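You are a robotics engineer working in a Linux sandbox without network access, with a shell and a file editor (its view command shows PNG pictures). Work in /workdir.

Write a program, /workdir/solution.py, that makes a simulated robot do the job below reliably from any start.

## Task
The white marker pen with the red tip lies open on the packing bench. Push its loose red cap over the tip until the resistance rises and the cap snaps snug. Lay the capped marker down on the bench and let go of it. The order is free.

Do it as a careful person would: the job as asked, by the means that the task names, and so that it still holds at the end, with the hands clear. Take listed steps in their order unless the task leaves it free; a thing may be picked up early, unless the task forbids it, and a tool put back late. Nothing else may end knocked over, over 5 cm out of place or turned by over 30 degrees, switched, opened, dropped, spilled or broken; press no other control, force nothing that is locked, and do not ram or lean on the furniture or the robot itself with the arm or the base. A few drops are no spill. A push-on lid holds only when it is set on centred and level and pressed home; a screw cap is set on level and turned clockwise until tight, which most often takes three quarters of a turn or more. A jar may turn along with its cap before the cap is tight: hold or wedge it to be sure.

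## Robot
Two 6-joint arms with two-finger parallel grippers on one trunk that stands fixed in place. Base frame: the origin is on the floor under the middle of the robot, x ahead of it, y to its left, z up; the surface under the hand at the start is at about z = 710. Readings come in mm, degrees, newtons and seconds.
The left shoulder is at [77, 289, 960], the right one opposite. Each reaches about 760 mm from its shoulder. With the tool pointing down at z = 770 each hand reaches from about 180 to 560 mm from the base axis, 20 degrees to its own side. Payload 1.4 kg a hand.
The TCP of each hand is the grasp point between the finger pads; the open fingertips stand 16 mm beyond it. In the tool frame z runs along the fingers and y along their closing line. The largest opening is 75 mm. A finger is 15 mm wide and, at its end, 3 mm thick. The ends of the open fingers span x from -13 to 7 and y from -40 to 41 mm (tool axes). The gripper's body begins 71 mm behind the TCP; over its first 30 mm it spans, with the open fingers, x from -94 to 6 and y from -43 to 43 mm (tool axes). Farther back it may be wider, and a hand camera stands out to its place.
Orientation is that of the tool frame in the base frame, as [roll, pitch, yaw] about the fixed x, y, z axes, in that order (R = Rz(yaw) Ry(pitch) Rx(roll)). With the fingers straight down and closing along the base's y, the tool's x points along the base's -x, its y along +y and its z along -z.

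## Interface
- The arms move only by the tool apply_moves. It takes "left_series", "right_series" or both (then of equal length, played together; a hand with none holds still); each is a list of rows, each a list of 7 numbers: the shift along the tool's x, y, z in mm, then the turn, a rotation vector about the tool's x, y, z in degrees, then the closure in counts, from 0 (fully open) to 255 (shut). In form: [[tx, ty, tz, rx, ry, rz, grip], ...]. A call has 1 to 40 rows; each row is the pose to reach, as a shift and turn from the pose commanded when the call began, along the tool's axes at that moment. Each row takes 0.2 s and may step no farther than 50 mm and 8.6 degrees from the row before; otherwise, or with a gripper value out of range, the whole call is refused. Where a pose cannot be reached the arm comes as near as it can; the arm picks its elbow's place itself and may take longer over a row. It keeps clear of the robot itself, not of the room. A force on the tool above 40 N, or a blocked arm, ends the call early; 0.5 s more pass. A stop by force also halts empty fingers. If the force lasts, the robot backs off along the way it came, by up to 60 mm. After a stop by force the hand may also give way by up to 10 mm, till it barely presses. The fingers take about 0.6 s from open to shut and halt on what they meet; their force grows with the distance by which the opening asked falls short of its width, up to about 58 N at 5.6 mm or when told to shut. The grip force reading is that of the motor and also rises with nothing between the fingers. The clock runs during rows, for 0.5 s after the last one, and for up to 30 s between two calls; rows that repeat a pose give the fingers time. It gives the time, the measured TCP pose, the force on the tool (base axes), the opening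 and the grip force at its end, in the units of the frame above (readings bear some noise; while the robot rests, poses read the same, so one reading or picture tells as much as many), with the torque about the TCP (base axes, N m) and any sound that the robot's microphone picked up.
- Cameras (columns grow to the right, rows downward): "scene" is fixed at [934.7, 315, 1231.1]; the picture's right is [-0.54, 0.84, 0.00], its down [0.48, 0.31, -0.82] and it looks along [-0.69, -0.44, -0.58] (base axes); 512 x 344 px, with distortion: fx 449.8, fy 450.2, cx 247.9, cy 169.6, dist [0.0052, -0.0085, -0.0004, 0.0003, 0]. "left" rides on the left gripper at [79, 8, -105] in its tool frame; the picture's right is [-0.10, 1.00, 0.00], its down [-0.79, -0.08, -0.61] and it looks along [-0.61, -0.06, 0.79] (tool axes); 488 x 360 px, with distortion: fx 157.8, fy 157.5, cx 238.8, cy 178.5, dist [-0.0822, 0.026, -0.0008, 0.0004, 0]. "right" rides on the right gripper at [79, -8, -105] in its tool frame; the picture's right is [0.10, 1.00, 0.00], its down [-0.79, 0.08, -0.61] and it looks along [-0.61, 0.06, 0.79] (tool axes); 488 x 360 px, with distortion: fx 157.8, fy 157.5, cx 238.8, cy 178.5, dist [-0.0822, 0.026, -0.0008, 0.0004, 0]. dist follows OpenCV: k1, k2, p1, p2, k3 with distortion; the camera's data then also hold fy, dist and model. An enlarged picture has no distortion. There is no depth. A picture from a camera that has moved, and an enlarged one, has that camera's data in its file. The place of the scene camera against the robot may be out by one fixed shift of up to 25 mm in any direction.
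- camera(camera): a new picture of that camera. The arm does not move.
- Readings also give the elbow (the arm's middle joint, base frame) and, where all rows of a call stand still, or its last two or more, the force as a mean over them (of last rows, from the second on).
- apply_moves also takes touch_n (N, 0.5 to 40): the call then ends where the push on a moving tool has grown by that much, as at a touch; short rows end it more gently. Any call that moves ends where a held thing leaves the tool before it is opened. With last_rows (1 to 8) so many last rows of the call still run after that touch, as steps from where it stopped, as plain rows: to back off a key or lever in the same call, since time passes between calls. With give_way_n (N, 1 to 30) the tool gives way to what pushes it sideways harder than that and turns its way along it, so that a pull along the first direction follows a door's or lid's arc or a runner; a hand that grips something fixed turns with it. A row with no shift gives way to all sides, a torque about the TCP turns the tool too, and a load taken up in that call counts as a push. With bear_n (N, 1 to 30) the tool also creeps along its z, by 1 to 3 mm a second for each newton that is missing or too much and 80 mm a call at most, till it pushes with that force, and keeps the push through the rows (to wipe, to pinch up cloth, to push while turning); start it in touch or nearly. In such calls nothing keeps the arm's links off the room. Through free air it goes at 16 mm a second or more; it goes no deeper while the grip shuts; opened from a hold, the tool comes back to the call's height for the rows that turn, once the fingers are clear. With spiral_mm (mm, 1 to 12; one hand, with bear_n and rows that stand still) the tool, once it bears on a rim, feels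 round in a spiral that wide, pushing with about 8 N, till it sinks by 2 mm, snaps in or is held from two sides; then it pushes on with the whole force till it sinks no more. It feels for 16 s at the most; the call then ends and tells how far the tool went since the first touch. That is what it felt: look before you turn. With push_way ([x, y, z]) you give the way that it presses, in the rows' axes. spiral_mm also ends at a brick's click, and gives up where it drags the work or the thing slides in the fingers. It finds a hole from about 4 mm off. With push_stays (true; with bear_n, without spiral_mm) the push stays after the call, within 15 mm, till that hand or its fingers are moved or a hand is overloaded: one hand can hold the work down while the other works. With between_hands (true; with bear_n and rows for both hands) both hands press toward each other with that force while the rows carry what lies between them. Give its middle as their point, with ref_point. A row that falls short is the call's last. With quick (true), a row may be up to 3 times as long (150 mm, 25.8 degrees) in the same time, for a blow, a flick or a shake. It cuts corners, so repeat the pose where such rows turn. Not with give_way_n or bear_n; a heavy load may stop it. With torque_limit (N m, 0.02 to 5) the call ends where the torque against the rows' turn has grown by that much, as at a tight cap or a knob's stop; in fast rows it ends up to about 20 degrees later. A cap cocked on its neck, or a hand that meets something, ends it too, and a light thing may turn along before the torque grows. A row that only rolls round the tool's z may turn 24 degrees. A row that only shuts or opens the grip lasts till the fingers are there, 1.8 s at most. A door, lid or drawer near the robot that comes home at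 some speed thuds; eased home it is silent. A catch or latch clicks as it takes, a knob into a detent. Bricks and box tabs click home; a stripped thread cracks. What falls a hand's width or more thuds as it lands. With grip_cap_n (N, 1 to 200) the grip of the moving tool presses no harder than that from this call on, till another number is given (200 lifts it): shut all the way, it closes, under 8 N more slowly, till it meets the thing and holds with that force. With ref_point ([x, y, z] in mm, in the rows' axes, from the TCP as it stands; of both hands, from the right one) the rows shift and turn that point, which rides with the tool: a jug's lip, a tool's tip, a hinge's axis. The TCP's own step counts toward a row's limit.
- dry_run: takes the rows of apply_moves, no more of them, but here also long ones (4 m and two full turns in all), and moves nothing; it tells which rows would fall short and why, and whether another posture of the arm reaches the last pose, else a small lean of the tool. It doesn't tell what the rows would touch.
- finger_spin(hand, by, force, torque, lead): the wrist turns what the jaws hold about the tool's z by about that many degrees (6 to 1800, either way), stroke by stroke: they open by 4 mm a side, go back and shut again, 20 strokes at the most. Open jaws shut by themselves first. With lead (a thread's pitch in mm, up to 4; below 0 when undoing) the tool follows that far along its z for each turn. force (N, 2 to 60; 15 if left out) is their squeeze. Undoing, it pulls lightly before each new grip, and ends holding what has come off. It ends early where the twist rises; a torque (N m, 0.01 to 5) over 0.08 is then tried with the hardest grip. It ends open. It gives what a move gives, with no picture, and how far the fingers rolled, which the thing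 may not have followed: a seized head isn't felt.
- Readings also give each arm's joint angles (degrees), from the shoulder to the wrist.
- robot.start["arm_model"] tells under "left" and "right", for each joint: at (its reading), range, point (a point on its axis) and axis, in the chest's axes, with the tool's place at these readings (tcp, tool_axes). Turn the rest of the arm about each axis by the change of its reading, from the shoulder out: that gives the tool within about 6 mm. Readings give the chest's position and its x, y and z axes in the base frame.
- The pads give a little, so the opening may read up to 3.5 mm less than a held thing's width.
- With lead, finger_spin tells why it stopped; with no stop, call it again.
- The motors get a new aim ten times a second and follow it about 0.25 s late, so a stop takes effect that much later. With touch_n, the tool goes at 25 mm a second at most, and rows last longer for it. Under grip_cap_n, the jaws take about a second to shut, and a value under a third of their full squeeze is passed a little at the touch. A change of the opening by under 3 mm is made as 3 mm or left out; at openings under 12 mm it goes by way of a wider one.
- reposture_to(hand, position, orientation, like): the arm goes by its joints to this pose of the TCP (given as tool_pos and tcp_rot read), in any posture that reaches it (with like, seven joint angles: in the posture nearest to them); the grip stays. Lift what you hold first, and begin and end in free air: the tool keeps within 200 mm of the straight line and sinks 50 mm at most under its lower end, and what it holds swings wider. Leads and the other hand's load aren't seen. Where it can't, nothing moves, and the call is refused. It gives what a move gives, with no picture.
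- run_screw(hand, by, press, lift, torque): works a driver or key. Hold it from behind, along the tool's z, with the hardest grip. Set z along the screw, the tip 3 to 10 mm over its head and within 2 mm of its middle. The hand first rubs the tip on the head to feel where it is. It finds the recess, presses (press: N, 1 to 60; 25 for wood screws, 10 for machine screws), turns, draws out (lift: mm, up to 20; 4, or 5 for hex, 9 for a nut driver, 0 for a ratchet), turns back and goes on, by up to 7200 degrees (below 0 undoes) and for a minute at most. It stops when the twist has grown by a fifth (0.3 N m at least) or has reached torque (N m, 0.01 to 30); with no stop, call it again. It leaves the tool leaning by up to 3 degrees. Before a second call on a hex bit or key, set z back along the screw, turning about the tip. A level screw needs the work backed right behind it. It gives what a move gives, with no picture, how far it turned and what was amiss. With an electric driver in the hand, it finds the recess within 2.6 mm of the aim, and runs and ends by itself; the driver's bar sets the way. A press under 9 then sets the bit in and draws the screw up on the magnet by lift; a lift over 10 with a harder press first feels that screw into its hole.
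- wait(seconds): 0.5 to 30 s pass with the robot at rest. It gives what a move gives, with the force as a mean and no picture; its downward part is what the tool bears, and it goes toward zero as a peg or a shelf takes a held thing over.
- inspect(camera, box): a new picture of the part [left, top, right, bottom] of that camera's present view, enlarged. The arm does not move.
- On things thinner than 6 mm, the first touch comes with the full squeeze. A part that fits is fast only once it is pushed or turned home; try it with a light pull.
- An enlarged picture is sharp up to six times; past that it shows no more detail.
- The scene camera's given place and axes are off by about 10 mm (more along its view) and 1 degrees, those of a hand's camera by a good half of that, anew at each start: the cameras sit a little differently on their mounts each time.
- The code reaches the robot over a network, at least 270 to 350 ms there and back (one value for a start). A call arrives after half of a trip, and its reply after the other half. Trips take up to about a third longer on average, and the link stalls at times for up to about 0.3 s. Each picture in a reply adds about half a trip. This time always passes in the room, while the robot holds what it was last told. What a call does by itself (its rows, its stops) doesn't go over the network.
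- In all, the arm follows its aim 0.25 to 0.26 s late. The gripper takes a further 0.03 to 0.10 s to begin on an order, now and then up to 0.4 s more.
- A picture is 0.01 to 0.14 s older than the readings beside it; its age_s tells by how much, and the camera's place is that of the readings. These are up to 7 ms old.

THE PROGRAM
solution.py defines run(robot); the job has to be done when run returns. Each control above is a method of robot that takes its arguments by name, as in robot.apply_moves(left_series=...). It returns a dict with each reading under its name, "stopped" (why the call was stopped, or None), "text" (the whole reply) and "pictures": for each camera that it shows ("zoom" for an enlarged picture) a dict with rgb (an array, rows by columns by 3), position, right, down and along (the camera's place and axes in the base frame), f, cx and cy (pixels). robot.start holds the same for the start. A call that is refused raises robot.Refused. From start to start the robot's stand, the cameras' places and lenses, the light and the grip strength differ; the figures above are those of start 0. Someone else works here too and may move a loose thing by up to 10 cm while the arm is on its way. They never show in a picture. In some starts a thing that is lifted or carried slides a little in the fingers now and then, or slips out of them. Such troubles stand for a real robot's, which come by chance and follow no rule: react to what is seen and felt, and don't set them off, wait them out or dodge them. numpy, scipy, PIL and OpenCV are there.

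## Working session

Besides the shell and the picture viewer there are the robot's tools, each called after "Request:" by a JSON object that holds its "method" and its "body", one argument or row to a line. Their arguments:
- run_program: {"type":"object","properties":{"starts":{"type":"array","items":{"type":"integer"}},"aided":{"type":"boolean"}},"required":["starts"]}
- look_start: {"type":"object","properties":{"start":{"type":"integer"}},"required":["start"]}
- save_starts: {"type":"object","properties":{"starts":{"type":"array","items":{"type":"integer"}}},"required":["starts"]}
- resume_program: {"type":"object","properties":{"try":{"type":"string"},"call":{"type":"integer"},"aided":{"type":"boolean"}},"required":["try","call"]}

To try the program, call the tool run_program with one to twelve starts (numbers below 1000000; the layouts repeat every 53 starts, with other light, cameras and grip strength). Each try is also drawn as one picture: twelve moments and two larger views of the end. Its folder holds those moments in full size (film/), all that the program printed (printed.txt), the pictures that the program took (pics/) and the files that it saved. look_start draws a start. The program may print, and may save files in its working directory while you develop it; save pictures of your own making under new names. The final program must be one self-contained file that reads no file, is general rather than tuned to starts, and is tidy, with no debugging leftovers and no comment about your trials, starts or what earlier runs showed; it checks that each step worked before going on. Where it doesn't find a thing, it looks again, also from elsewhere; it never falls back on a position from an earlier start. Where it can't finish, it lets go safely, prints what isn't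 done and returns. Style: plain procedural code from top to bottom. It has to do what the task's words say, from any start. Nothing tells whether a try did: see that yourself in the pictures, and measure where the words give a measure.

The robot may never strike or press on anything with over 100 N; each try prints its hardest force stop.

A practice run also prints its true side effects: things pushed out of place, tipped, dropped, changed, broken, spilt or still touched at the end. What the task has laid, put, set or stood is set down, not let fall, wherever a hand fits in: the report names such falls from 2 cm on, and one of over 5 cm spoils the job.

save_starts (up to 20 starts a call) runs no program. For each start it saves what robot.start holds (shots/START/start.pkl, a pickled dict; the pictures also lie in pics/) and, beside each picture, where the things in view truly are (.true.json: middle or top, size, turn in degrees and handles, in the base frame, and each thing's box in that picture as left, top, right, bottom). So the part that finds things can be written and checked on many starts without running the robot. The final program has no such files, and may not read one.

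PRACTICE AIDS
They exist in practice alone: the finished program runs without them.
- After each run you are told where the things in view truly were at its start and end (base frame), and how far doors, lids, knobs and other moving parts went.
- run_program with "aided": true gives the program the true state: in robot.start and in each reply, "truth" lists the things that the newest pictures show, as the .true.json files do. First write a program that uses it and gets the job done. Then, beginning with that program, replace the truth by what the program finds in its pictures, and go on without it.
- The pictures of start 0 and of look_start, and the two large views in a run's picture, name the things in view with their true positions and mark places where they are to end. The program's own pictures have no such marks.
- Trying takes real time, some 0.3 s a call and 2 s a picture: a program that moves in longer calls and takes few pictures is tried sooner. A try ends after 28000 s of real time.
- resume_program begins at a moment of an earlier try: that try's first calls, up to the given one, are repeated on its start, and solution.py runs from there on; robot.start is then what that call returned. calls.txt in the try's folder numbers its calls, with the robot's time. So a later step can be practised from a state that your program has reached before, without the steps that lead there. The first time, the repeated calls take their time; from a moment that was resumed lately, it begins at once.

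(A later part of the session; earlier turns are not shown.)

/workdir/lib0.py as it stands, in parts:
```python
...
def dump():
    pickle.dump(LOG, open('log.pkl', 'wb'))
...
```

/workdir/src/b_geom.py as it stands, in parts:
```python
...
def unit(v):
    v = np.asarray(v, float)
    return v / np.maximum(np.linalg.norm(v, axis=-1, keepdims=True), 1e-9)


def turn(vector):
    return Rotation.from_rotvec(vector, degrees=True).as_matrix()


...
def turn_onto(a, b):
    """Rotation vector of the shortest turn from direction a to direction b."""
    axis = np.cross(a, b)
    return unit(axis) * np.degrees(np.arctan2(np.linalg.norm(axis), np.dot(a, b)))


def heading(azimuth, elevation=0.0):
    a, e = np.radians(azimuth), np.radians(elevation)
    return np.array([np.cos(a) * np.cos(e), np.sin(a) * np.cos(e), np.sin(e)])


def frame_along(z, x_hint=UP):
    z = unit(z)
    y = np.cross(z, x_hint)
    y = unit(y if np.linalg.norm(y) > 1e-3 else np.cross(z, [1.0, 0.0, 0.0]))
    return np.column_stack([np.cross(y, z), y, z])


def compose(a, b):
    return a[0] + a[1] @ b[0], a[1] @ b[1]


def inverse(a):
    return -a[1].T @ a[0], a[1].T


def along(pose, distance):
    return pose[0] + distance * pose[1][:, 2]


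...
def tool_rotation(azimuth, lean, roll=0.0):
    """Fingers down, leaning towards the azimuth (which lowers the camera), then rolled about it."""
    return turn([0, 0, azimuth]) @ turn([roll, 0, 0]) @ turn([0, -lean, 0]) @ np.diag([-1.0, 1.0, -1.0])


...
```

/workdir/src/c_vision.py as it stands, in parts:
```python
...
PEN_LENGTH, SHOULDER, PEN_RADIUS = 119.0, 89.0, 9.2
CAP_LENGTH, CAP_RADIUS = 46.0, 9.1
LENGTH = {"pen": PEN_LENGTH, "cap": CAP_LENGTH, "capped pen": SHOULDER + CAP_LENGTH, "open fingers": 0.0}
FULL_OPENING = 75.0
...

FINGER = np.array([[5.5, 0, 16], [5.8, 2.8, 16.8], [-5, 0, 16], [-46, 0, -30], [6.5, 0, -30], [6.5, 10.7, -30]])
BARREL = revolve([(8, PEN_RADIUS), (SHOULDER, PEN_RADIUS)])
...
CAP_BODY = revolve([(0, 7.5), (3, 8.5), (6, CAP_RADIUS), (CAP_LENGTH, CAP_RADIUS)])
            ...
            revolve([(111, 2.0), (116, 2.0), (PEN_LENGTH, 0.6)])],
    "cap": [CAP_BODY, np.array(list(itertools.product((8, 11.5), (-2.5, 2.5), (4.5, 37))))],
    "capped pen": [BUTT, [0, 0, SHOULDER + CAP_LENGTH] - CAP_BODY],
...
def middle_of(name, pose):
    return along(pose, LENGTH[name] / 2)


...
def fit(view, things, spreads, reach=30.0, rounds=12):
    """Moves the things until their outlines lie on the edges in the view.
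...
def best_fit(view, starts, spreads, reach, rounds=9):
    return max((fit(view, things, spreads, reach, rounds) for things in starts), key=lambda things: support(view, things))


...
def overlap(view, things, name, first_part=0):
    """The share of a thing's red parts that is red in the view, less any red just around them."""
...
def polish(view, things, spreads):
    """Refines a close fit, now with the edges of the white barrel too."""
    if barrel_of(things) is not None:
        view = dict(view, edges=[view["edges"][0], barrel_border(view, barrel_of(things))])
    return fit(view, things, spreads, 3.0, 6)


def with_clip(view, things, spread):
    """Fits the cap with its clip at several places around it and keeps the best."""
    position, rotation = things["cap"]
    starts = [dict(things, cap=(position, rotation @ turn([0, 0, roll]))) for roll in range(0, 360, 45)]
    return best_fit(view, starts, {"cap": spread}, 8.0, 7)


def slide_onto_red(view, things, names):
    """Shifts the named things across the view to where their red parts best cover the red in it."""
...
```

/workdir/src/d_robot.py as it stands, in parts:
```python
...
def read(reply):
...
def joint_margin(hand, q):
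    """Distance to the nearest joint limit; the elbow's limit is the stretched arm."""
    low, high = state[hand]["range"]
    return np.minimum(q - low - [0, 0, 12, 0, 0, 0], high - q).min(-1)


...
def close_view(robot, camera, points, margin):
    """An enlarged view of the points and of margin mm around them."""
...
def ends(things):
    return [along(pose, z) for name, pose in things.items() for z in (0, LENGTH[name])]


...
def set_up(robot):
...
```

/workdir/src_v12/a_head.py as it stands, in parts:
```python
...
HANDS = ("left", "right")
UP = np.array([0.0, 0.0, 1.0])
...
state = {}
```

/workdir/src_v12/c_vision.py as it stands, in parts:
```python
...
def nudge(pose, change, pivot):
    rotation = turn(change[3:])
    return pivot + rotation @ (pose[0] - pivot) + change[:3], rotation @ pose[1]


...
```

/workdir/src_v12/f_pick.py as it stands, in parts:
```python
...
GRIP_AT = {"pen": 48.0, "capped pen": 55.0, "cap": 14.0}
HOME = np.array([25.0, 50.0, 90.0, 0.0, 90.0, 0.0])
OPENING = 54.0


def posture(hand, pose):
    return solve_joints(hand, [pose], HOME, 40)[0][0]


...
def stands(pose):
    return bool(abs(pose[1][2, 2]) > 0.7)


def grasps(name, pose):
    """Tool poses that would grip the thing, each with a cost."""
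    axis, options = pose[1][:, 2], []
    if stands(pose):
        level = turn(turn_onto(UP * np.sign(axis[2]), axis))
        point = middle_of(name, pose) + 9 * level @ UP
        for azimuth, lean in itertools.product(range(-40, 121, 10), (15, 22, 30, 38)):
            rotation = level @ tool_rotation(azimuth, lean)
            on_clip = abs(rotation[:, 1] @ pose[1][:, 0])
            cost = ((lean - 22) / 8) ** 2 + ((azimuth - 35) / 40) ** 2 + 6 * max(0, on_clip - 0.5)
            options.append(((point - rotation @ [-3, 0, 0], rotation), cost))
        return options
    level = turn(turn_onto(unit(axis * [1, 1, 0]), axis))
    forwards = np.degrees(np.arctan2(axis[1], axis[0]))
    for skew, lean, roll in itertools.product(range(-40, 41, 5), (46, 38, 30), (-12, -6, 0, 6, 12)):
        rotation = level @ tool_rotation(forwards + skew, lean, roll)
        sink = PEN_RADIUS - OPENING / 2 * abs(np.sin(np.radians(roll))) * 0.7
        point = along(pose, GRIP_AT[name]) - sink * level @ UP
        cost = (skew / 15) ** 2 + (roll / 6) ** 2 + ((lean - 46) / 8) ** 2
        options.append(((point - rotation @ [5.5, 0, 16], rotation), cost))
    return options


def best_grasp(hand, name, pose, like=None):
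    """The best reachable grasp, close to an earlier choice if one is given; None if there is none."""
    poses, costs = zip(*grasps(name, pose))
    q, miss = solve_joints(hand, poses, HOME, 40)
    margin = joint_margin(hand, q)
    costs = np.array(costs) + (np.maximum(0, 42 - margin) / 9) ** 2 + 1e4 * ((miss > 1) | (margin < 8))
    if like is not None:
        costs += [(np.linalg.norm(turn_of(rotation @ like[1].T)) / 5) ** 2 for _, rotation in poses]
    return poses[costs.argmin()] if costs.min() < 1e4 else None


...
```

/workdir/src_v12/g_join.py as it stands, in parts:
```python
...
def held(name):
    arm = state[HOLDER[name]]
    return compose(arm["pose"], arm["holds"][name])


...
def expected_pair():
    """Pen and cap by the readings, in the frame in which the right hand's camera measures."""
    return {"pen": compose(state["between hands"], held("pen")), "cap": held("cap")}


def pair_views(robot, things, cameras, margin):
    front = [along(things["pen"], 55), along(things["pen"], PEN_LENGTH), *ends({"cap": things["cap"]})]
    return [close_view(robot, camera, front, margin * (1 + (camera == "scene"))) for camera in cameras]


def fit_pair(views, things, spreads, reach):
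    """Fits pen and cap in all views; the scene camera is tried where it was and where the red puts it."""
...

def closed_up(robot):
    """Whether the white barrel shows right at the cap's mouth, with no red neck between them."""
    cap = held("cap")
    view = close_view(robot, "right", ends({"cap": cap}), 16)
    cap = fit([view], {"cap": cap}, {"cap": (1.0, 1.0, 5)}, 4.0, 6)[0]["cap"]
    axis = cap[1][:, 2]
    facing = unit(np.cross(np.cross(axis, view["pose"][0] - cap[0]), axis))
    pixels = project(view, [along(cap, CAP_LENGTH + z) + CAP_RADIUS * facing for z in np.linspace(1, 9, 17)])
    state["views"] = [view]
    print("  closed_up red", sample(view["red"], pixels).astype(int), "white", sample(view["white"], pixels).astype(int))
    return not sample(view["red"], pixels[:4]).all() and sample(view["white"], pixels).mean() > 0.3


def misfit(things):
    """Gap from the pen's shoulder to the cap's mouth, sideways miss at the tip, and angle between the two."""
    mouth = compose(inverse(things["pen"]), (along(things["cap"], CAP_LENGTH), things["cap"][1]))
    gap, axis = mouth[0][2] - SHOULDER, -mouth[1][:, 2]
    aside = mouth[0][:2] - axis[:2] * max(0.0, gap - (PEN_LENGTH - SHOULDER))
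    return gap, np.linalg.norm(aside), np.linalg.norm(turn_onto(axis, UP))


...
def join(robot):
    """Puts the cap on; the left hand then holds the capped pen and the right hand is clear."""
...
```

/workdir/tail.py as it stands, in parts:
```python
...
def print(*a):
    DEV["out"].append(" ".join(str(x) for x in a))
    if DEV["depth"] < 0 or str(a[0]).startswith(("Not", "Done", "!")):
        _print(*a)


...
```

View /workdir/m.png

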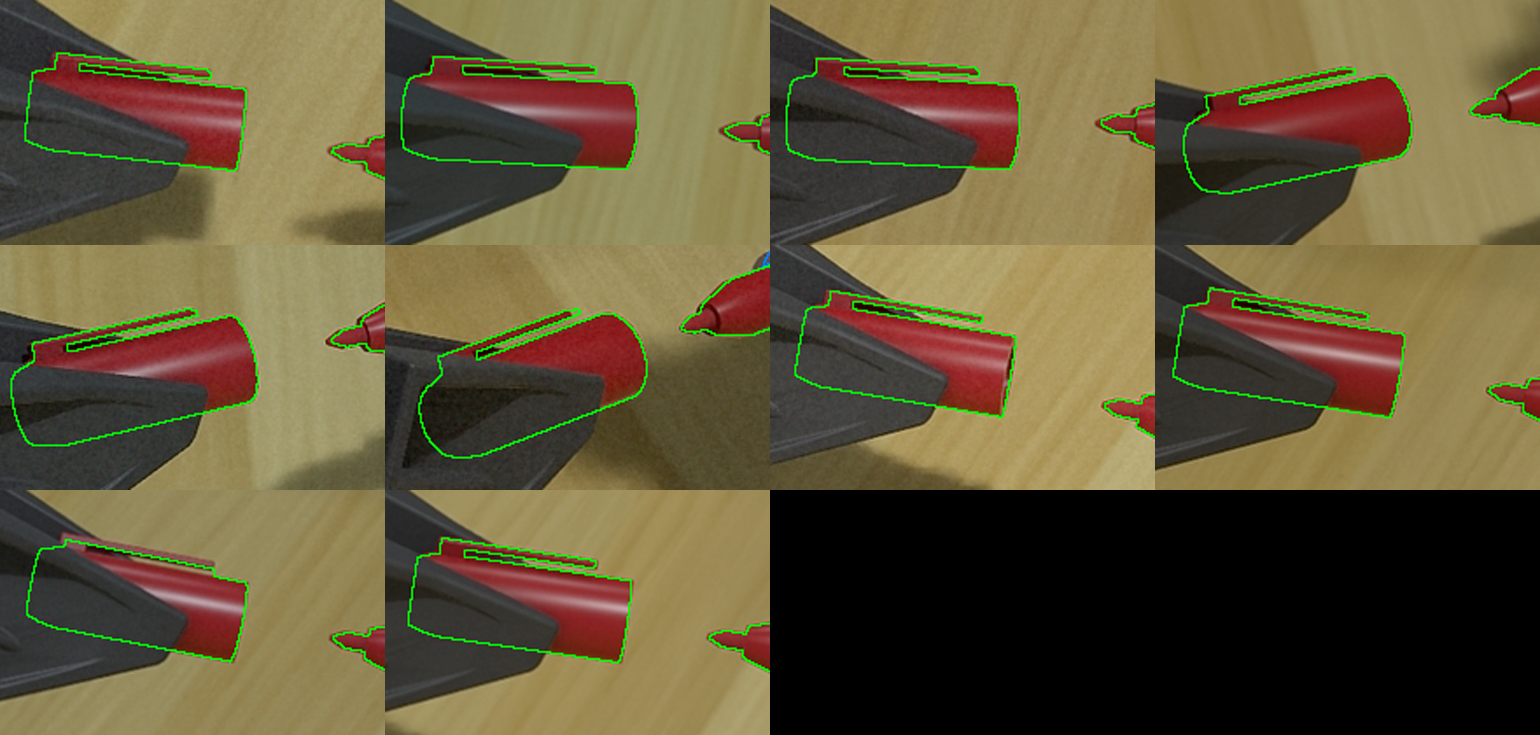

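```bash
cd /workdir && python3 - <<'E'
s=open('src/c_vision.py').read()
s=s.replace('''    "cap": [CAP_BODY, np.array(list(itertools.product((8, 11.5), (-2.5, 2.5), (4.5, 37))))],''','''    "cap": [CAP_BODY, block((10.6, 12), (-2.5, 2.5), (4.5, 38)), block((8, 12), (-2.5, 2.5), (4.5, 10))],''')
s=s.replace('''FINGER = np.array(''','''def block(*ranges):
    return np.array(list(itertools.product(*ranges)), float)


FINGER = np.array(''')
open('src/c_vision.py','w').write(s)

s=open('src/g_join.py').read()
old=s[s.index('def pair_views('):s.index('def closed_up(')]
new='''def fit_pair(view, things, tilts=()):
    """Pen and cap as one view shows them: true across the picture, less so in depth."""
    spreads = {"pen": (8, 3, 0.1), "cap": (3, 2, 5)}
    things = best_fit(view, [things, slide_onto_red(view, things, ["pen", "cap"]),
                             slide_onto_red(view, things, ["cap"])], spreads, 16.0)
    pens = [things["pen"]] + [nudge(things["pen"], 0, tilt, along(things["pen"], GRIP_AT["pen"])) for tilt in tilts]
    starts = [slide_onto_red(view, dict(things, pen=pen), ["pen"]) for pen in pens]
    things = best_fit(view, [things] + starts, {"pen": spreads["pen"]}, 16.0)
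    return polish(view, with_clip(view, things, (3, 2, 20)), spreads)


def triangulate(near, things, far, far_things):
    """Places the pen where two views agree; the cap, seen in both, ties the far view to the near one.

    Gives the pen and the corrected pose of the far camera, or None if both look from the same side."""
    mouth, far_mouth = along(things["cap"], CAP_LENGTH), along(far_things["cap"], CAP_LENGTH)
    sight_line = unit(far_mouth - far["pose"][0])
    across = np.eye(3) - np.outer(sight_line, sight_line)
    twist = turn_onto(across @ far_things["cap"][1][:, 2], across @ things["cap"][1][:, 2])
    camera, far_pen = (nudge(pose, across @ (mouth - far_mouth), twist, far_mouth)
                       for pose in (far["pose"], far_things["pen"]))
    normal = unit(np.cross(things["pen"][1][:, 2], near["pose"][0] - things["pen"][0]))
    if abs(normal @ sight_line) < 0.25:
        return None
    rays = [along(far_pen, z) - camera[0] for z in (60, 100)]
    back, front = (camera[0] + ray * (normal @ (things["pen"][0] - camera[0])) / (normal @ ray) for ray in rays)
    return (front - 100 * unit(front - back), frame_along(front - back)), camera


def shows_pair(view, things, cap_share):
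    return overlap(view, things, "pen", 1) > 0.55 and overlap(view, things, "cap") > cap_share


def measure_pair(robot, margin):
    """Measures pen and cap with the right hand's camera and, if it sees both, the scene camera."""
    expected = expected_pair()
    front = [along(expected["pen"], 55), along(expected["pen"], PEN_LENGTH), *ends({"cap": expected["cap"]})]
    near, far = close_view(robot, "right", front, margin), close_view(robot, "scene", front, 2 * margin)
    things = fit_pair(near, expected, np.outer((-18, 18), state["left"]["pose"][1][:, 1]))
    if not shows_pair(near, things, 0.5):
        return None
    far_things = fit_pair(far, things)
    state["views"] = [(near, things), (far, far_things)]
    agreed = triangulate(near, things, far, far_things) if shows_pair(far, far_things, 0.25) else None
    if agreed is not None and np.linalg.norm(along(agreed[0], 100) - along(things["pen"], 100)) < 14:
        things = dict(things, pen=agreed[0])
        state["scene"]["pose"] = agreed[1]
    state["between hands"] = compose(things["pen"], inverse(held("pen")))
    state["right"]["holds"]["cap"] = compose(inverse(state["right"]["pose"]), things["cap"])
    return things


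'''
s=s.replace(old,new)
s=s.replace('''fit([view], {"cap": cap}, {"cap": (1.0, 1.0, 5)}, 4.0, 6)[0]["cap"]''','''fit(view, {"cap": cap}, {"cap": (1.0, 1.0, 5)}, 4.0, 6)["cap"]''')
open('src/g_join.py','w').write(s)
E
cat > t11.py <<'E'
import os; os.environ['OMP_NUM_THREADS']='1'; os.environ['OPENBLAS_NUM_THREADS']='1'
exec(open('/workdir/dev.py').read())
import sys
from multiprocessing import Pool
cv2.setNumThreads(1)
P=[p for p in pickle.load(open('pairs.pkl','rb')) if p['d'][:3]!='010' and len(p['truth'])==2]
def one(i):
    p=P[i]; rng=np.random.default_rng(i); th=p['things']; g=misfit(th)[0]; k=3 if g>60 else 1
    ex={'pen':nudge(th['pen'],rng.normal(0,2.5*k,3),rng.normal(0,1.5*k,3),along(th['pen'],100)),'cap':nudge(th['cap'],rng.normal(0,1,3),rng.normal(0,1,3),along(th['cap'],20))}
    near,far=p['right'],p['scene']
    if g>60: far=dict(far,pose=p['nominal'])
    t=time.time()
    ly=Rotation.from_euler('xyz',p['lrot'],degrees=True).as_matrix()[:,1]
    a=fit_pair(near,ex,np.outer((-18,18),ly)); b=fit_pair(far,a); r=triangulate(near,a,far,b)
    return a,b,r,far['pose'],time.time()-t
if __name__=='__main__':
    R=Pool(2).map(one,range(len(P))); pickle.dump(R,open('t11.pkl','wb'))
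E
cat > t12.py <<'E'
exec(open('/workdir/dev.py').read())
P=[p for p in pickle.load(open('pairs.pkl','rb')) if p['d'][:3]!='010' and len(p['truth'])==2]
R=pickle.load(open('t11.pkl','rb'))
el=lambda pose: np.degrees(np.arcsin(pose[1][2,2]))
rows=[]
for p,(a,b,r,fp,t) in zip(P,R):
    T=p['truth']; far=dict(p['scene'],pose=fp)
    ep,ec=90-T['pen']['tilt'],90-T['cap']['tilt']
    d=np.array(T['cap']['centre'])-T['pen']['centre']; h=np.linalg.norm(d[:2])
    tip=49*np.array([np.cos(np.radians(ep)),np.sin(np.radians(ep))]); mouth=np.array([h,d[2]])-23*np.array([np.cos(np.radians(ec)),np.sin(np.radians(ec))])
    ax=tip/49; up=np.array([-ax[1],ax[0]]); tv=(mouth@up, mouth@ax-29.5, ec-ep)
    def m(th):
        F=frame_along(th['pen'][1][:,2]); v=F.T@(along(th['cap'],CAP_LENGTH)-th['pen'][0]); return np.array([v[0],v[2]-SHOULDER,-el(th['cap'])-el(th['pen'])])-tv
    tri=dict(a,pen=r[0]) if r else a
    rows.append(np.r_[tv[1],m(p['things']),m(a),m(tri),el(a['pen'])-ep,-el(a['cap'])-ec, overlap(p['right'],a,'pen',1),overlap(p['right'],a,'cap'),overlap(far,b,'pen',1),overlap(far,b,'cap'),t])
    if abs(rows[-1][7])>1.5 or abs(rows[-1][9])>3.5 or min(rows[-1][12:15])<0.6 or r is None: print(p['d'],p['n'],rows[-1].round(1))
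rows=np.array(rows)
print('gap | old up,gap,ang | near | tri | pen el, cap el | overlaps, time')
for lo,hi in ((60,99),(31,60),(18,31),(-5,18)):
    k=(rows[:,0]>lo)&(rows[:,0]<=hi); print(k.sum(),rows[k].mean(0).round(1),'\n  ',rows[k].std(0).round(1))
print(rows[:,12:16].min(0))
E
time python3 t11.py; python3 t12.py | sed 's/  */ /g'
```

```text
011_start4 49 [ 9.4 1.4 1. 5.1 0.8 -0.3 3.9 1.1 1.6 4.9 -7.3 -3.5 1. 0.8 0.8 0.6 3.1]
011_start4 57 [ 2.1 0.3 1.7 4.8 6.8 -29.7 -12.5 -1.8 -33. -7.9 6. -6.5 0.7 0.9 0.6 0.6 2.5]
011_start7 37 [77.9 -2.7 0.9 0.1 9. 10.9 0.8 -2.4 5.4 0.4 -1.8 -1. 1. 0.8 0.9 0.6 2.2]
012_start11 71 [32.2 1.6 2.8 -0.4 0.2 1.4 -1.3 -1.7 2.2 -0.9 -2.9 -4.2 1. 0.8 0.9 0.6 2.6]
012_start11 91 [ 23.2 -0.8 0. 7. 15.1 4.9 22.8 2.2 -0.1 8.7 -27.3 -4.5 0.9 0.8 0.9 0.6 2.4]
012_start14 34 [ 79.8 5.3 -1.1 4.2 14.2 -2.1 9.2 6.7 -3.9 6.8 -11.5 -2.3 0.9 0.8 0.8 0.4 2.4]
012_start14 54 [36.7 1.2 2.9 -0.1 2.1 3.8 1.3 -1.6 2.5 -0.4 -3.6 -2.3 1. 0.8 0.9 0.5 4. ]
012_start14 63 [ 7.7 2.2 2.3 0.3 15.5 -25.5 -16.2 -2.7 -55.2 -16.3 12.9 -3.4 0.7 0.8 0.2 0.5 3.8]
012_start14 75 [ 83.5 6.3 -1.9 5. 9. -5.9 8.4 3.3 -8.9 3.8 -11.3 -2.9 0.8 0.9 0.9 0.4 2.8]
012_start14 91 [40. 3. 2.8 4. -0.3 -1.2 3.8 0.5 2.8 4.5 -4.9 -1.2 0.9 0.8 0.9 0.4 3.7]
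012_start14 143 [ 3.6 2.5 5.3 -0.3 12.9 -27.6 -19.9 6.4 -28.9 -19.3 15.4 -4.5 0.7 0.9 0.5 0.5 4.1]
012_start16 38 [80.5 -0.4 0.8 0.7 -1.2 -2.7 1. 5.3 1.7 4.7 -2.9 -1.8 0.9 0.9 0.9 0.5 3.6]
012_start9 37 [ 78.3 1.1 1.5 0.9 26.8 -0.9 16.7 21.9 -1.7 18.4 -20.6 -3.9 0.9 0.9 0.7 0.6 2.8]
gap | old up,gap,ang | near | tri | pen el, cap el | overlaps, time
13 [77.2 1.6 0.3 1.8 5.8 -0.9 4.5 2.7 -0.5 2.8 -6.9 -2.4 0.9 0.9 0.9 0.5 3.2] 
 [3.3 3.4 1.2 2.3 8.3 4.3 5. 6. 3.9 5. 5.5 1.4 0. 0. 0.1 0.1 0.7]
42 [41.6 1.5 1. 1.7 1.3 0.3 2.1 -0.1 1.2 0.5 -4.9 -2.8 0.9 0.8 0.9 0.5 3.6] 
 [5.9 1.6 1.4 2.3 2.7 2.6 2.3 0.7 1.6 1.1 2.4 1.1 0. 0. 0. 0.1 0.7]
17 [23. 1.1 1.7 1.4 2.5 2.8 2.8 -0.1 1.6 0.8 -5.8 -3. 1. 0.8 0.9 0.5 3.4] 
 [4.1 1.4 1.5 2.2 3.3 1.3 5.4 0.8 0.8 2.3 5.9 1.5 0. 0. 0. 0.1 0.8]
16 [ 8.7 0.9 2.2 1.5 2.8 -3. -1.6 -0.1 -6.2 -2.1 -1.2 -2.7 0.9 0.8 0.8 0.5 3.5] 
 [ 3.9 1.4 2.4 2. 4.9 12.1 7.5 1.9 16.6 6.4 6.7 2.3 0.1 0. 0.2 0.1 0.7]
[0.67 0.79 0.24 0.38]
real	2m39.173s
user	5m3.596s
sys	0m0.530s
```

```bash
cd /workdir && python3 - <<'E'
s=open('src/g_join.py').read()
old=s[s.index('def fit_pair('):s.index('def triangulate(')]
new='''PAIR_SPREADS = {"pen": (6, 2.5, 0.1), "cap": (3, 2, 5)}


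def search_pair(view, things, tilts):
    """Finds cap and pen in a view even if they are far from where they are expected."""
    starts = [things] + [slide_onto_red(view, things, names) for names in (["pen", "cap"], ["cap"])]
    things = best_fit(view, starts, PAIR_SPREADS, 16.0)
    pens = [nudge(things["pen"], 0, tilt, along(things["pen"], GRIP_AT["pen"])) for tilt in tilts]
    starts = [things] + [slide_onto_red(view, dict(things, pen=pen), ["pen"]) for pen in pens]
    return best_fit(view, starts, {"pen": PAIR_SPREADS["pen"]}, 16.0)


def fit_pair(view, things):
    """Pen and cap as one view shows them: true across the picture, less so in depth."""
    things = with_clip(view, fit(view, things, PAIR_SPREADS, 14.0, 9), (3, 2, 20))
    return polish(view, things, PAIR_SPREADS)


'''
s=s.replace(old,new)
old=s[s.index('def measure_pair('):s.index('def closed_up(')]
new='''def locate_pair(near, far, things, search):
    """Pen and cap from the hand camera's view and, if that shows both too, the scene camera's."""
    tilts = np.outer((0, -18, 18), state["left"]["pose"][1][:, 1])
    things = fit_pair(near, search_pair(near, things, tilts[:1]) if search else things)
    if not shows_pair(near, things, 0.5):
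        return None
    far_things = fit_pair(far, search_pair(far, things, tilts) if search else things)
    state["views"] = [(near, things), (far, far_things)]
    agreed = triangulate(near, things, far, far_things) if shows_pair(far, far_things, 0.25) else None
    if agreed is None or np.linalg.norm(along(agreed[0], 100) - along(things["pen"], 100)) > 30:
        return things
    things, state["scene"]["pose"] = dict(things, pen=agreed[0]), agreed[1]
    return locate_pair(near, dict(far, pose=agreed[1]), things, False) if search else things


def measure_pair(robot, search=False):
    """Measures pen and cap, and notes how they sit in the hands. Gives their poses or None."""
    things, margin = expected_pair(), 28 if search else 16
    front = [along(things["pen"], 55), along(things["pen"], PEN_LENGTH), *ends({"cap": things["cap"]})]
    views = close_view(robot, "right", front, margin), close_view(robot, "scene", front, 2 * margin)
    things = locate_pair(*views, things, search)
    if things is not None:
        state["between hands"] = compose(things["pen"], inverse(held("pen")))
        state["right"]["holds"]["cap"] = compose(inverse(state["right"]["pose"]), things["cap"])
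    return things


'''
s=s.replace(old,new)
open('src/g_join.py','w').write(s)
s=open('t11.py').read()
old=s[s.index('    ly=Rot'):s.index("if __name__")]
new='''    state['left']={'pose':(0,Rotation.from_euler('xyz',p['lrot'],degrees=True).as_matrix())}; state['scene']={}
    r=locate_pair(near,far,ex,g>60)
    (n,a),(f,b)=state['views']
    return a,b,(r['pen'],0) if r and r is not a else None,f['pose'],time.time()-t
'''
open('t11.py','w').write(s.replace(old,new))
E
time python3 t11.py; python3 t12.py | sed 's/  */ /g'
```

```text
011_start4 40 [48.3 3.8 2. 5.2 1.3 -1. 4.5 2.5 2. 3.4 -7.8 -3.3 0.9 0.8 0.9 0.6 1.4]
011_start4 49 [ 9.4 1.4 1. 5.1 0.3 -1. 4.4 1.1 1.6 4.9 -8. -3.7 1. 0.8 0.8 0.6 1.7]
011_start4 57 [ 2.1 0.3 1.7 4.8 3.1 -0.7 4.6 2.5 1.8 5.4 -10.3 -5.7 1. 0.8 0.7 0.6 2.2]
011_start7 37 [77.9 -2.7 0.9 0.1 3.2 2.1 2.1 -1.7 2.9 1.2 -3.7 -1.6 0.9 0.8 0.9 0.5 6.4]
012_start11 46 [37.2 -1.4 -0.3 -0.6 -5.2 -3.8 0.5 -1.7 -0.2 -1.1 -4.8 -4.3 0.9 0.8 1. 0.6 1.7]
012_start11 71 [32.2 1.6 2.8 -0.4 -0.6 0.8 -2.2 -1.7 2.2 -0.9 -2. -4.2 1. 0.8 0.9 0.6 2.3]
012_start14 54 [36.7 1.2 2.9 -0.1 1.4 3.3 0.6 -1.6 2.4 -0.4 -2.9 -2.3 1. 0.8 0.9 0.5 1.9]
012_start14 91 [40. 3. 2.8 4. 2.3 2.2 4.5 1.5 2.6 6.2 -5.7 -1.2 0.9 0.8 0.9 0.4 2.3]
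012_start14 99 [40.5 3.1 2. 4.7 -2.4 -3.9 2.5 1. 1.8 3.5 -3.9 -1.4 0.9 0.8 0.9 0.4 2.3]
012_start14 103 [40.2 2.1 2. 4.5 -0.2 -0.2 3.1 1.6 2.1 3.3 -4.5 -1.4 0.8 0.8 0.9 0.5 1.9]
012_start16 38 [80.5 -0.4 0.8 0.7 2.9 -2.5 4.2 4. 1.9 3.8 -6.3 -2.1 0.9 0.9 1. 0.5 7. ]
gap | old up,gap,ang | near | tri | pen el, cap el | overlaps, time
13 [77.2 1.6 0.3 1.8 1.5 -0.9 1.9 0. 0.3 0.6 -4.4 -2.6 0.9 0.9 0.9 0.5 5.5] 
 [3.3 3.4 1.2 2.3 1.8 2.5 1. 1.3 2.3 1.1 1.3 1.3 0. 0. 0. 0.1 0.9]
42 [41.6 1.5 1. 1.7 1.4 0.7 1.4 -0. 1.1 0.6 -4.2 -2.8 0.9 0.8 0.9 0.5 2. ] 
 [5.9 1.6 1.4 2.3 2.3 2.2 2.3 0.9 1.6 1.5 2.3 1.1 0. 0. 0. 0.1 0.3]
17 [23. 1.1 1.7 1.4 1.1 2. 1.5 -0.3 1.6 0.3 -4.5 -3. 1. 0.8 0.9 0.5 2. ] 
 [4.1 1.4 1.5 2.2 1.4 1.6 2.1 0.5 0.9 1. 2.6 1.5 0. 0. 0. 0.1 0.4]
16 [ 8.7 0.9 2.2 1.5 0.8 2.5 1. -0.1 1.4 0.8 -4.1 -3.1 1. 0.8 0.8 0.5 1.8] 
 [3.9 1.4 2.4 2. 1.4 2.1 2.6 0.9 0.8 1.8 3.1 1.3 0. 0. 0.1 0.1 0.3]
[0.84 0.79 0.71 0.38]
real	1m55.383s
user	3m35.334s
sys	0m0.443s
```

```bash
cd /workdir && cat > t13.py <<'E'
exec(open('/workdir/dev.py').read())
P=[p for p in pickle.load(open('pairs.pkl','rb')) if p['d'][:3]!='010' and len(p['truth'])==2]
for d in sorted({p['d'] for p in P}):
    Q=[p for p in P if p['d']==d and misfit(p['things'])[0]<58]
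    loc=compose(inverse((Q[0]['tcp'],Rotation.from_euler('xyz',Q[0]['rot'],degrees=True).as_matrix())),(middle_of('cap',Q[0]['things']['cap']),np.eye(3)))[0]
    X=np.array([p['tcp']+Rotation.from_euler('xyz',p['rot'],degrees=True).as_matrix()@loc for p in Q]); Y=np.array([p['truth']['cap']['centre'] for p in Q])
    F=frame_along(Q[0]['things']['pen'][1][:,2]); x=(X-X.mean(0))@F; e=((Y-X)-(Y-X).mean(0))@F
    print(d,len(Q),'offset',(Y-X).mean(0).round(0),'slope deg',np.degrees(x[:,2]@e/(x[:,2]@x[:,2])).round(1),'res',e.std(0).round(1))
E
python3 t13.py
```

```text
011_start4 5 offset [-7. -3. -1.] slope deg [ 0.4  0.8 -0.2] res [0.3 0.4 0.4]
011_start7 4 offset [ 2. -7.  4.] slope deg [ 1.1 -0.8 -0.6] res [0.3 0.3 0.2]
012_start10 4 offset [-3. -2. -1.] slope deg [-0.7 -0.4 -0.6] res [0.4 0.3 0.2]
012_start11 16 offset [-3. -2.  1.] slope deg [ 1.2  0.6 -4.3] res [0.5 0.4 1.1]
012_start12 4 offset [ 0. -5.  1.] slope deg [1.7 0.1 0.1] res [0.5 0.4 0.3]
012_start13 4 offset [-4. -3.  1.] slope deg [-1.1  0.5 -0.4] res [0.3 0.2 0.3]
012_start14 26 offset [-5. -5.  5.] slope deg [ 3.   0.5 -1.8] res [2.6 0.5 1.3]
012_start16 4 offset [ 4. -9.  1.] slope deg [ 1.5 -0.3  0.3] res [0.5 0.1 0.2]
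012_start5 4 offset [-4. -4.  2.] slope deg [-1.8 -0.1  1.1] res [0.5 0.1 0.4]
012_start9 4 offset [ 1. -3. -1.] slope deg [ 1.7  0.6 -3. ] res [0.6 0.2 1. ]
```

```bash
cd /workdir && cat > t14.py <<'E'
exec(open('/workdir/dev.py').read())
P=[p for p in pickle.load(open('pairs.pkl','rb')) if p['d'][:3]!='010' and len(p['truth'])==2]
R=pickle.load(open('t11.pkl','rb'))
el=lambda v: np.degrees(np.arcsin(v[2])); az=lambda v: np.degrees(np.arctan2(v[1],v[0]))
out={}
for p,(a,b,r,fp,t) in zip(P,R):
    T=p['truth']; ep=90-T['pen']['tilt']
    Q=p['nominal'][1]@fp[1].T     # back to the nominal rotation
    nf=Q@np.cross(b['pen'][1][:,2],fp[0]-b['pen'][0]); nn=np.cross(a['pen'][1][:,2],p['right']['pose'][0]-a['pen'][0])
    d=unit(np.cross(nf,nn)); d*=np.sign(d@a['pen'][1][:,2])
    c=np.array(T['cap']['centre'])-T['pen']['centre']
    g=np.linalg.norm(c)-52.5
    out.setdefault(p['d'],[]).append((el(r[0][1][:,2])-ep,el(d)-ep,az(d)-az(c) if g<20 else np.nan))
for k,v in out.items(): print(k,np.nanmean(v,0).round(1),np.nanstd(v,0).round(1))
E
python3 t14.py
```

```text
011_start4 [-6.2 -2.8 -3.4] [2.9 2.2 0.2]
011_start7 [-2.7  1.8  1.4] [0.4 0.5 0. ]
012_start10 [-2.5 -0.4 -0.1] [0.1 0.3 0.7]
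012_start11 [-3.7 -1.5  0.9] [0.8 0.5 0. ]
012_start12 [-1.6 -0.   1.2] [0.5 0.3 0.1]
012_start13 [-2.7  0.6  1.3] [0.4 0.1 0.2]
012_start14 [-3.3  0.1  0.6] [1.2 1.4 0.6]
012_start16 [-3.4 -1.5  0.4] [1.4 1.3 1.1]
012_start5 [-2.9  0.4  0.9] [0.5 0.2 0.5]
012_start9 [-4.7  0.   0.7] [0.1 0.3 0. ]
```

```bash
cd /workdir && cat > tr.py <<'E'
import pickle,sys,glob,numpy as np
for d in sys.argv[1:]:
    L=pickle.load(open(d+'/log.pkl','rb')); o={}
    for n,name,kw,r in L['log']:
        for t in r.get('truth',[]):
            if t['name'].startswith('marker'):
                k=t['name'][-3:]; c=t['centre']
                if c[2]<737 and (not o.get(k) or np.linalg.norm(np.array(o[k][-1][1])-c)>2.5): o.setdefault(k,[]).append((n,[int(x) for x in c],t['yaw'],t['tilt']))
    print(d[5:],o)
E
python3 tr.py runs/011_start* runs/012_start* | sed "s/'//g"; grep -h -i -c "slid\|slip\|someone" runs/01*/calls.txt | sort | uniq -c
```

```text
011_start4 {pen: [(1, [601, 40, 719], 180.0, 90), (30, [607, 41, 719], -167.0, 90), (70, [608, 39, 721], -168.0, 90)], cap: [(1, [440, 79, 733], 180.0, 0), (70, [621, -13, 720], -138.0, 92)]}
011_start5 {pen: [(1, [601, -10, 719], 180.0, 90)], cap: [(1, [440, 29, 733], 180.0, 0)]}
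011_start7 {pen: [(1, [601, 40, 719], 180.0, 90), (32, [596, 43, 735], -176.0, 91), (62, [602, 39, 720], -172.0, 90)], cap: [(1, [440, 79, 733], 180.0, 0), (62, [609, -12, 720], -169.0, 90)]}
011_start8 {pen: [(1, [601, -10, 719], 180.0, 90)], cap: [(1, [440, 29, 733], 180.0, 0)]}
012_start10 {pen: [(1, [601, 40, 719], 180.0, 90), (31, [605, 40, 719], -170.0, 91), (32, [598, 43, 734], -175.0, 92), (62, [604, 39, 721], -170.0, 91), (63, [592, 36, 719], 14.0, 90), (64, [597, 37, 719], 14.0, 90)], cap: [(1, [440, 79, 733], 180.0, 0), (62, [616, -12, 720], 5.0, 91), (63, [604, -15, 718], -166.0, 90), (64, [609, -14, 719], -166.0, 90)]}
012_start11 {pen: [(1, [601, -9, 719], -180.0, 90), (32, [606, -9, 719], -170.0, 90), (33, [604, -8, 736], -172.0, 90), (114, [608, -9, 722], -165.0, 89), (115, [607, -9, 719], -168.0, 90)], cap: [(1, [440, 29, 733], 180.0, 0), (114, [616, -61, 723], 14.0, 89), (115, [615, -60, 719], 11.0, 90)]}
012_start12 {pen: [(1, [651, -10, 719], 180.0, 90), (32, [657, -6, 719], -151.0, 90), (33, [652, -4, 734], -153.0, 91), (64, [658, -7, 722], -151.0, 90), (65, [657, -6, 719], -151.0, 90)], cap: [(1, [490, 29, 733], 180.0, 0), (64, [683, -53, 722], -150.0, 90), (65, [683, -52, 719], -150.0, 90)]}
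012_start13 {pen: [(1, [601, 40, 719], 180.0, 90), (32, [599, 44, 735], -174.0, 93), (62, [602, 43, 721], -171.0, 91)], cap: [(1, [440, 79, 733], 180.0, 0), (62, [615, -7, 719], -154.0, 91)]}
012_start14 {pen: [(1, [601, -10, 719], 180.0, 90)], cap: [(1, [440, 29, 733], 180.0, 0), (156, [609, -62, 719], 16.0, 90)]}
012_start16 {pen: [(1, [601, 40, 719], 180.0, 90), (33, [596, 41, 735], -171.0, 91), (63, [603, 37, 723], -170.0, 90), (64, [601, 39, 720], -171.0, 91)], cap: [(1, [440, 79, 733], 180.0, 0), (63, [611, -15, 724], 11.0, 90), (64, [609, -13, 719], 5.0, 90)]}
012_start5 {pen: [(1, [601, -10, 719], 180.0, 90), (31, [599, -8, 735], -174.0, 91), (62, [606, -10, 723], -170.0, 90), (63, [605, -9, 720], -172.0, 91)], cap: [(1, [440, 29, 733], 180.0, 0), (62, [618, -61, 722], -163.0, 90), (63, [617, -60, 719], -163.0, 91)]}
012_start9 {pen: [(1, [651, -10, 719], 180.0, 90), (31, [658, -7, 719], -156.0, 90), (32, [652, -4, 729], -174.0, 92), (63, [658, -9, 722], -146.0, 90), (64, [658, -7, 719], -155.0, 90)], cap: [(1, [490, 29, 733], 180.0, 0), (63, [679, -57, 722], -157.0, 90), (64, [679, -55, 719], -155.0, 90)]}
     16 0
```

```bash
cd /workdir && python3 - <<'E'
s=open('src/g_join.py').read()
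old=s[s.index('def triangulate('):s.index('def shows_pair(')]
new='''def triangulate(near, things, far, far_things):
    """Places the things where two views agree; the cap's mouth ties the far camera to the near one.

    Gives their poses and that of the far camera, or None if both cameras look from the same side."""
    far_mouth = along(far_things["cap"], CAP_LENGTH)
    sight_line, offset = unit(far_mouth - far["pose"][0]), along(things["cap"], CAP_LENGTH) - far_mouth
    camera, agreed = far["pose"][0] + offset - sight_line * (sight_line @ offset), {}
    for name, (position, rotation) in things.items():
        normal = unit(np.cross(rotation[:, 2], near["pose"][0] - position))
        if abs(normal @ sight_line) < 0.25:
            return None
        rays = [along(far_things[name], LENGTH[name] - z) - far["pose"][0] for z in (40, 0)]
        back, front = (camera + ray * (normal @ (position - camera)) / (normal @ ray) for ray in rays)
        agreed[name] = front - LENGTH[name] * unit(front - back), frame_along(front - back, rotation[:, 0])
    return agreed, (camera, far["pose"][1])


'''
s=s.replace(old,new)
s=s.replace('''np.linalg.norm(along(agreed[0], 100) - along(things["pen"], 100)) > 30:
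        return things
    things, state["scene"]["pose"] = dict(things, pen=agreed[0]), agreed[1]
''','''np.linalg.norm(along(agreed[0]["pen"], 100) - along(things["pen"], 100)) > 30:
        return things
    things, state["scene"]["pose"] = agreed
''')
open('src/g_join.py','w').write(s)

s=open('src/f_pick.py').read()
old=s[s.index('def grasps('):s.index('def best_grasp(')]
new='''def standing_grasps(pose):
    """Tool poses that would grip the standing cap near its top, each with a cost."""
    level = turn(turn_onto(-UP, pose[1][:, 2]))
    options = []
    for azimuth, lean in itertools.product(range(-40, 121, 10), (15, 22, 30, 38)):
        rotation = level @ tool_rotation(azimuth, lean)
        on_clip = abs(rotation[:, 1] @ pose[1][:, 0])
        cost = ((lean - 22) / 8) ** 2 + ((azimuth - 35) / 40) ** 2 + 6 * max(0, on_clip - 0.5)
        options.append(((along(pose, GRIP_AT["cap"]) - rotation @ [-3, 0, 0], rotation), cost))
    return options


def lying_grasps(name, pose):
    """Tool poses that would grip a lying thing, each with a cost. It turns into line as the fingers shut."""
    axis = pose[1][:, 2]
    level = turn(turn_onto(unit(axis * [1, 1, 0]), axis))
    forwards = np.degrees(np.arctan2(axis[1], axis[0]))
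    skews = range(-20, 21, 10) if name == "cap" else range(-60, 61, 5)
    options = []
    for (about, lean, cost), skew, roll in itertools.product(LEANS[name], skews, (-12, -6, 0, 6, 12)):
        rotation = level @ tool_rotation(forwards + about + skew, lean, roll)
        sink = PEN_RADIUS - 0.35 * opening_for(rotation, pose) * abs(np.sin(np.radians(roll)))
        point = along(pose, GRIP_AT[name] + 5 * (name == "cap")) - sink * level @ UP
        fingertip = [np.clip(lean / 3, -5, 5.5), 0, 16]
        options.append(((point - rotation @ fingertip, rotation), cost + (skew / 15) ** 2 + (roll / 6) ** 2))
    return options


def opening_for(rotation, pose):
    return float(np.clip(20 + 65 * abs(rotation[:, 1] @ pose[1][:, 2]), 54, FULL_OPENING))


'''
s=s.replace(old,new)
s=s.replace('''OPENING = 54.0
''','''
# Ways to grip a lying thing: turn of the hand from the thing's heading, lean, and cost.
LEANS = {"pen": ((0, 46, 0), (0, 38, 1), (0, 30, 4), (0, 12, 25), (180, -25, 15), (180, -5, 30)),
         "cap": ((180, -25, 0), (180, -12, 2), (180, 0, 5), (180, 12, 9), (0, 8, 14), (0, 0, 16))}
LEANS["capped pen"] = LEANS["pen"]
''')
s=s.replace("zip(*grasps(name, pose))","zip(*(standing_grasps(pose) if stands(pose) else lying_grasps(name, pose)))")
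open('src/f_pick.py','w').write(s)
E
cat > t15.py <<'E'
exec(open('/workdir/dev.py').read())
D=pickle.load(open('shots/0/start.pkl','rb'))
class R: start=D
set_up(R)
print(state['left']['range'])
def info(hand,name,c,az):
    pose=(np.array([*c,719.])-LENGTH[name]/2*heading(az),frame_along(heading(az)))
    g=best_grasp(hand,name,pose)
    if g is None: return '     -     '
    loc=g[1].T@pose[1][:,2]; q=posture(hand,g)
    return '%4.0f/%2.0f m%2.0f'%(np.degrees(np.arctan2(loc[0],loc[2])),np.degrees(np.arcsin(abs(loc[1]))),joint_margin(hand,q))
for hand in HANDS:
    print(hand,'pen az-90; angle in hand/skew margin; x across')
    for y in (90,40,-10,-60,-110):
        print('%4d'%y,' |'.join(info(hand,'pen',(x,y),-90) for x in (500,550,600,650,680,700,720,750)))
for hand,name in (('left','pen'),('right','cap')):
    print(hand,name,'headings')
    for c in ((300,0),(440,20),(440,120),(440,-120),(560,0),(650,-10)):
        print(c,'|'.join(info(hand,name,c,az) for az in range(-180,180,45)))
E
time python3 t15.py
```

```text
[[-148.  -88.    2.  -88.    2. -118.]
 [ 173.  118.  175.   88.  178.  118.]]
left pen az-90; angle in hand/skew margin; x across
  90  -44/ 0 m44 | -44/ 0 m43 | -44/10 m38 | -46/20 m34 | -50/24 m31 | -52/34 m25 | -58/49 m 9 |     -     
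  40  -44/ 0 m45 | -44/ 0 m45 | -44/15 m41 | -47/25 m33 | -51/29 m26 | -56/44 m14 |     -      |     -     
 -10  -44/ 0 m47 | -44/ 0 m41 | -45/10 m38 | -50/24 m32 | -54/39 m11 |     -      |     -      |     -     
 -60  -44/ 0 m49 | -44/ 5 m38 | -46/20 m36 | -52/34 m16 |     -      |     -      |     -      |     -     
-110  -44/ 0 m45 | -45/10 m40 | -48/20 m27 |     -      |     -      |     -      |     -      |     -     
right pen az-90; angle in hand/skew margin; x across
  90  -64/58 m33 |     -      |     -      |     -      |     -      |     -      |     -      |     -     
  40  -52/55 m36 | -61/53 m31 |     -      |     -      |     -      |     -      |     -      |     -     
 -10  -44/50 m35 | -51/50 m31 | -61/53 m32 |     -      |     -      |     -      |     -      |     -     
 -60  -52/40 m30 | -49/40 m32 | -56/44 m37 | -64/58 m32 |     -      |     -      |     -      |     -     
-110  -44/40 m34 | -44/35 m31 | -49/40 m33 | -56/44 m28 | -64/58 m30 |     -      |     -      |     -     
left pen headings
(300, 0)  -52/50 m27| -44/15 m35| -44/ 5 m41| -52/ 0 m35| -44/ 0 m47| -44/30 m39|  67/20 m30|  70/40 m21
(440, 20)  -52/60 m24| -44/25 m33| -44/ 0 m47| -44/ 0 m51| -44/ 0 m57| -44/10 m36| -52/45 m26|  85/58 m25
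(440, 120)   70/40 m27| -52/35 m33| -44/ 0 m43| -44/ 0 m40| -44/ 0 m42| -44/ 5 m42| -52/40 m32|  71/45 m27
(440, -120)  -66/49 m28| -46/15 m35| -44/ 0 m54| -44/ 0 m63| -44/ 0 m51| -47/25 m42| -69/53 m27|     -     
(560, 0)      -     | -49/40 m37| -44/ 5 m45| -44/ 0 m60| -44/ 0 m57| -45/10 m37| -58/49 m38|     -     
(650, -10)      -     |     -     | -50/24 m32| -44/ 5 m36| -44/10 m33| -52/34 m30|     -     |     -     
right cap headings
(300, 0)   66/10 m34|  78/ 0 m28|  78/10 m37|  65/ 0 m45|  65/20 m27| -82/ 0 m64|  65/20 m12|  65/ 0 m40
(440, 20)   91/10 m34| 102/ 0 m46|  91/10 m38|  65/ 0 m38| -82/ 0 m38| -82/ 0 m40|  65/20 m21|  66/10 m37
(440, 120)  104/10 m28|     -     | 106/20 m30|  67/10 m27|  65/20 m16|     -     |  65/20 m10|  67/10 m27
(440, -120)   90/ 0 m42|  90/ 0 m42|  66/10 m39|  65/10 m35| -82/ 0 m57| -82/ 0 m57|  65/20 m40|  65/10 m35
(560, 0)      -     |     -     | 106/20 m17|  65/ 0 m25|     -     |     -     |  64/10 m17|  82/20 m15
(650, -10)      -     |     -     |     -     |     -     |     -     |     -     |     -     |     -     
real	0m24.534s
user	0m24.481s
sys	0m0.124s
```

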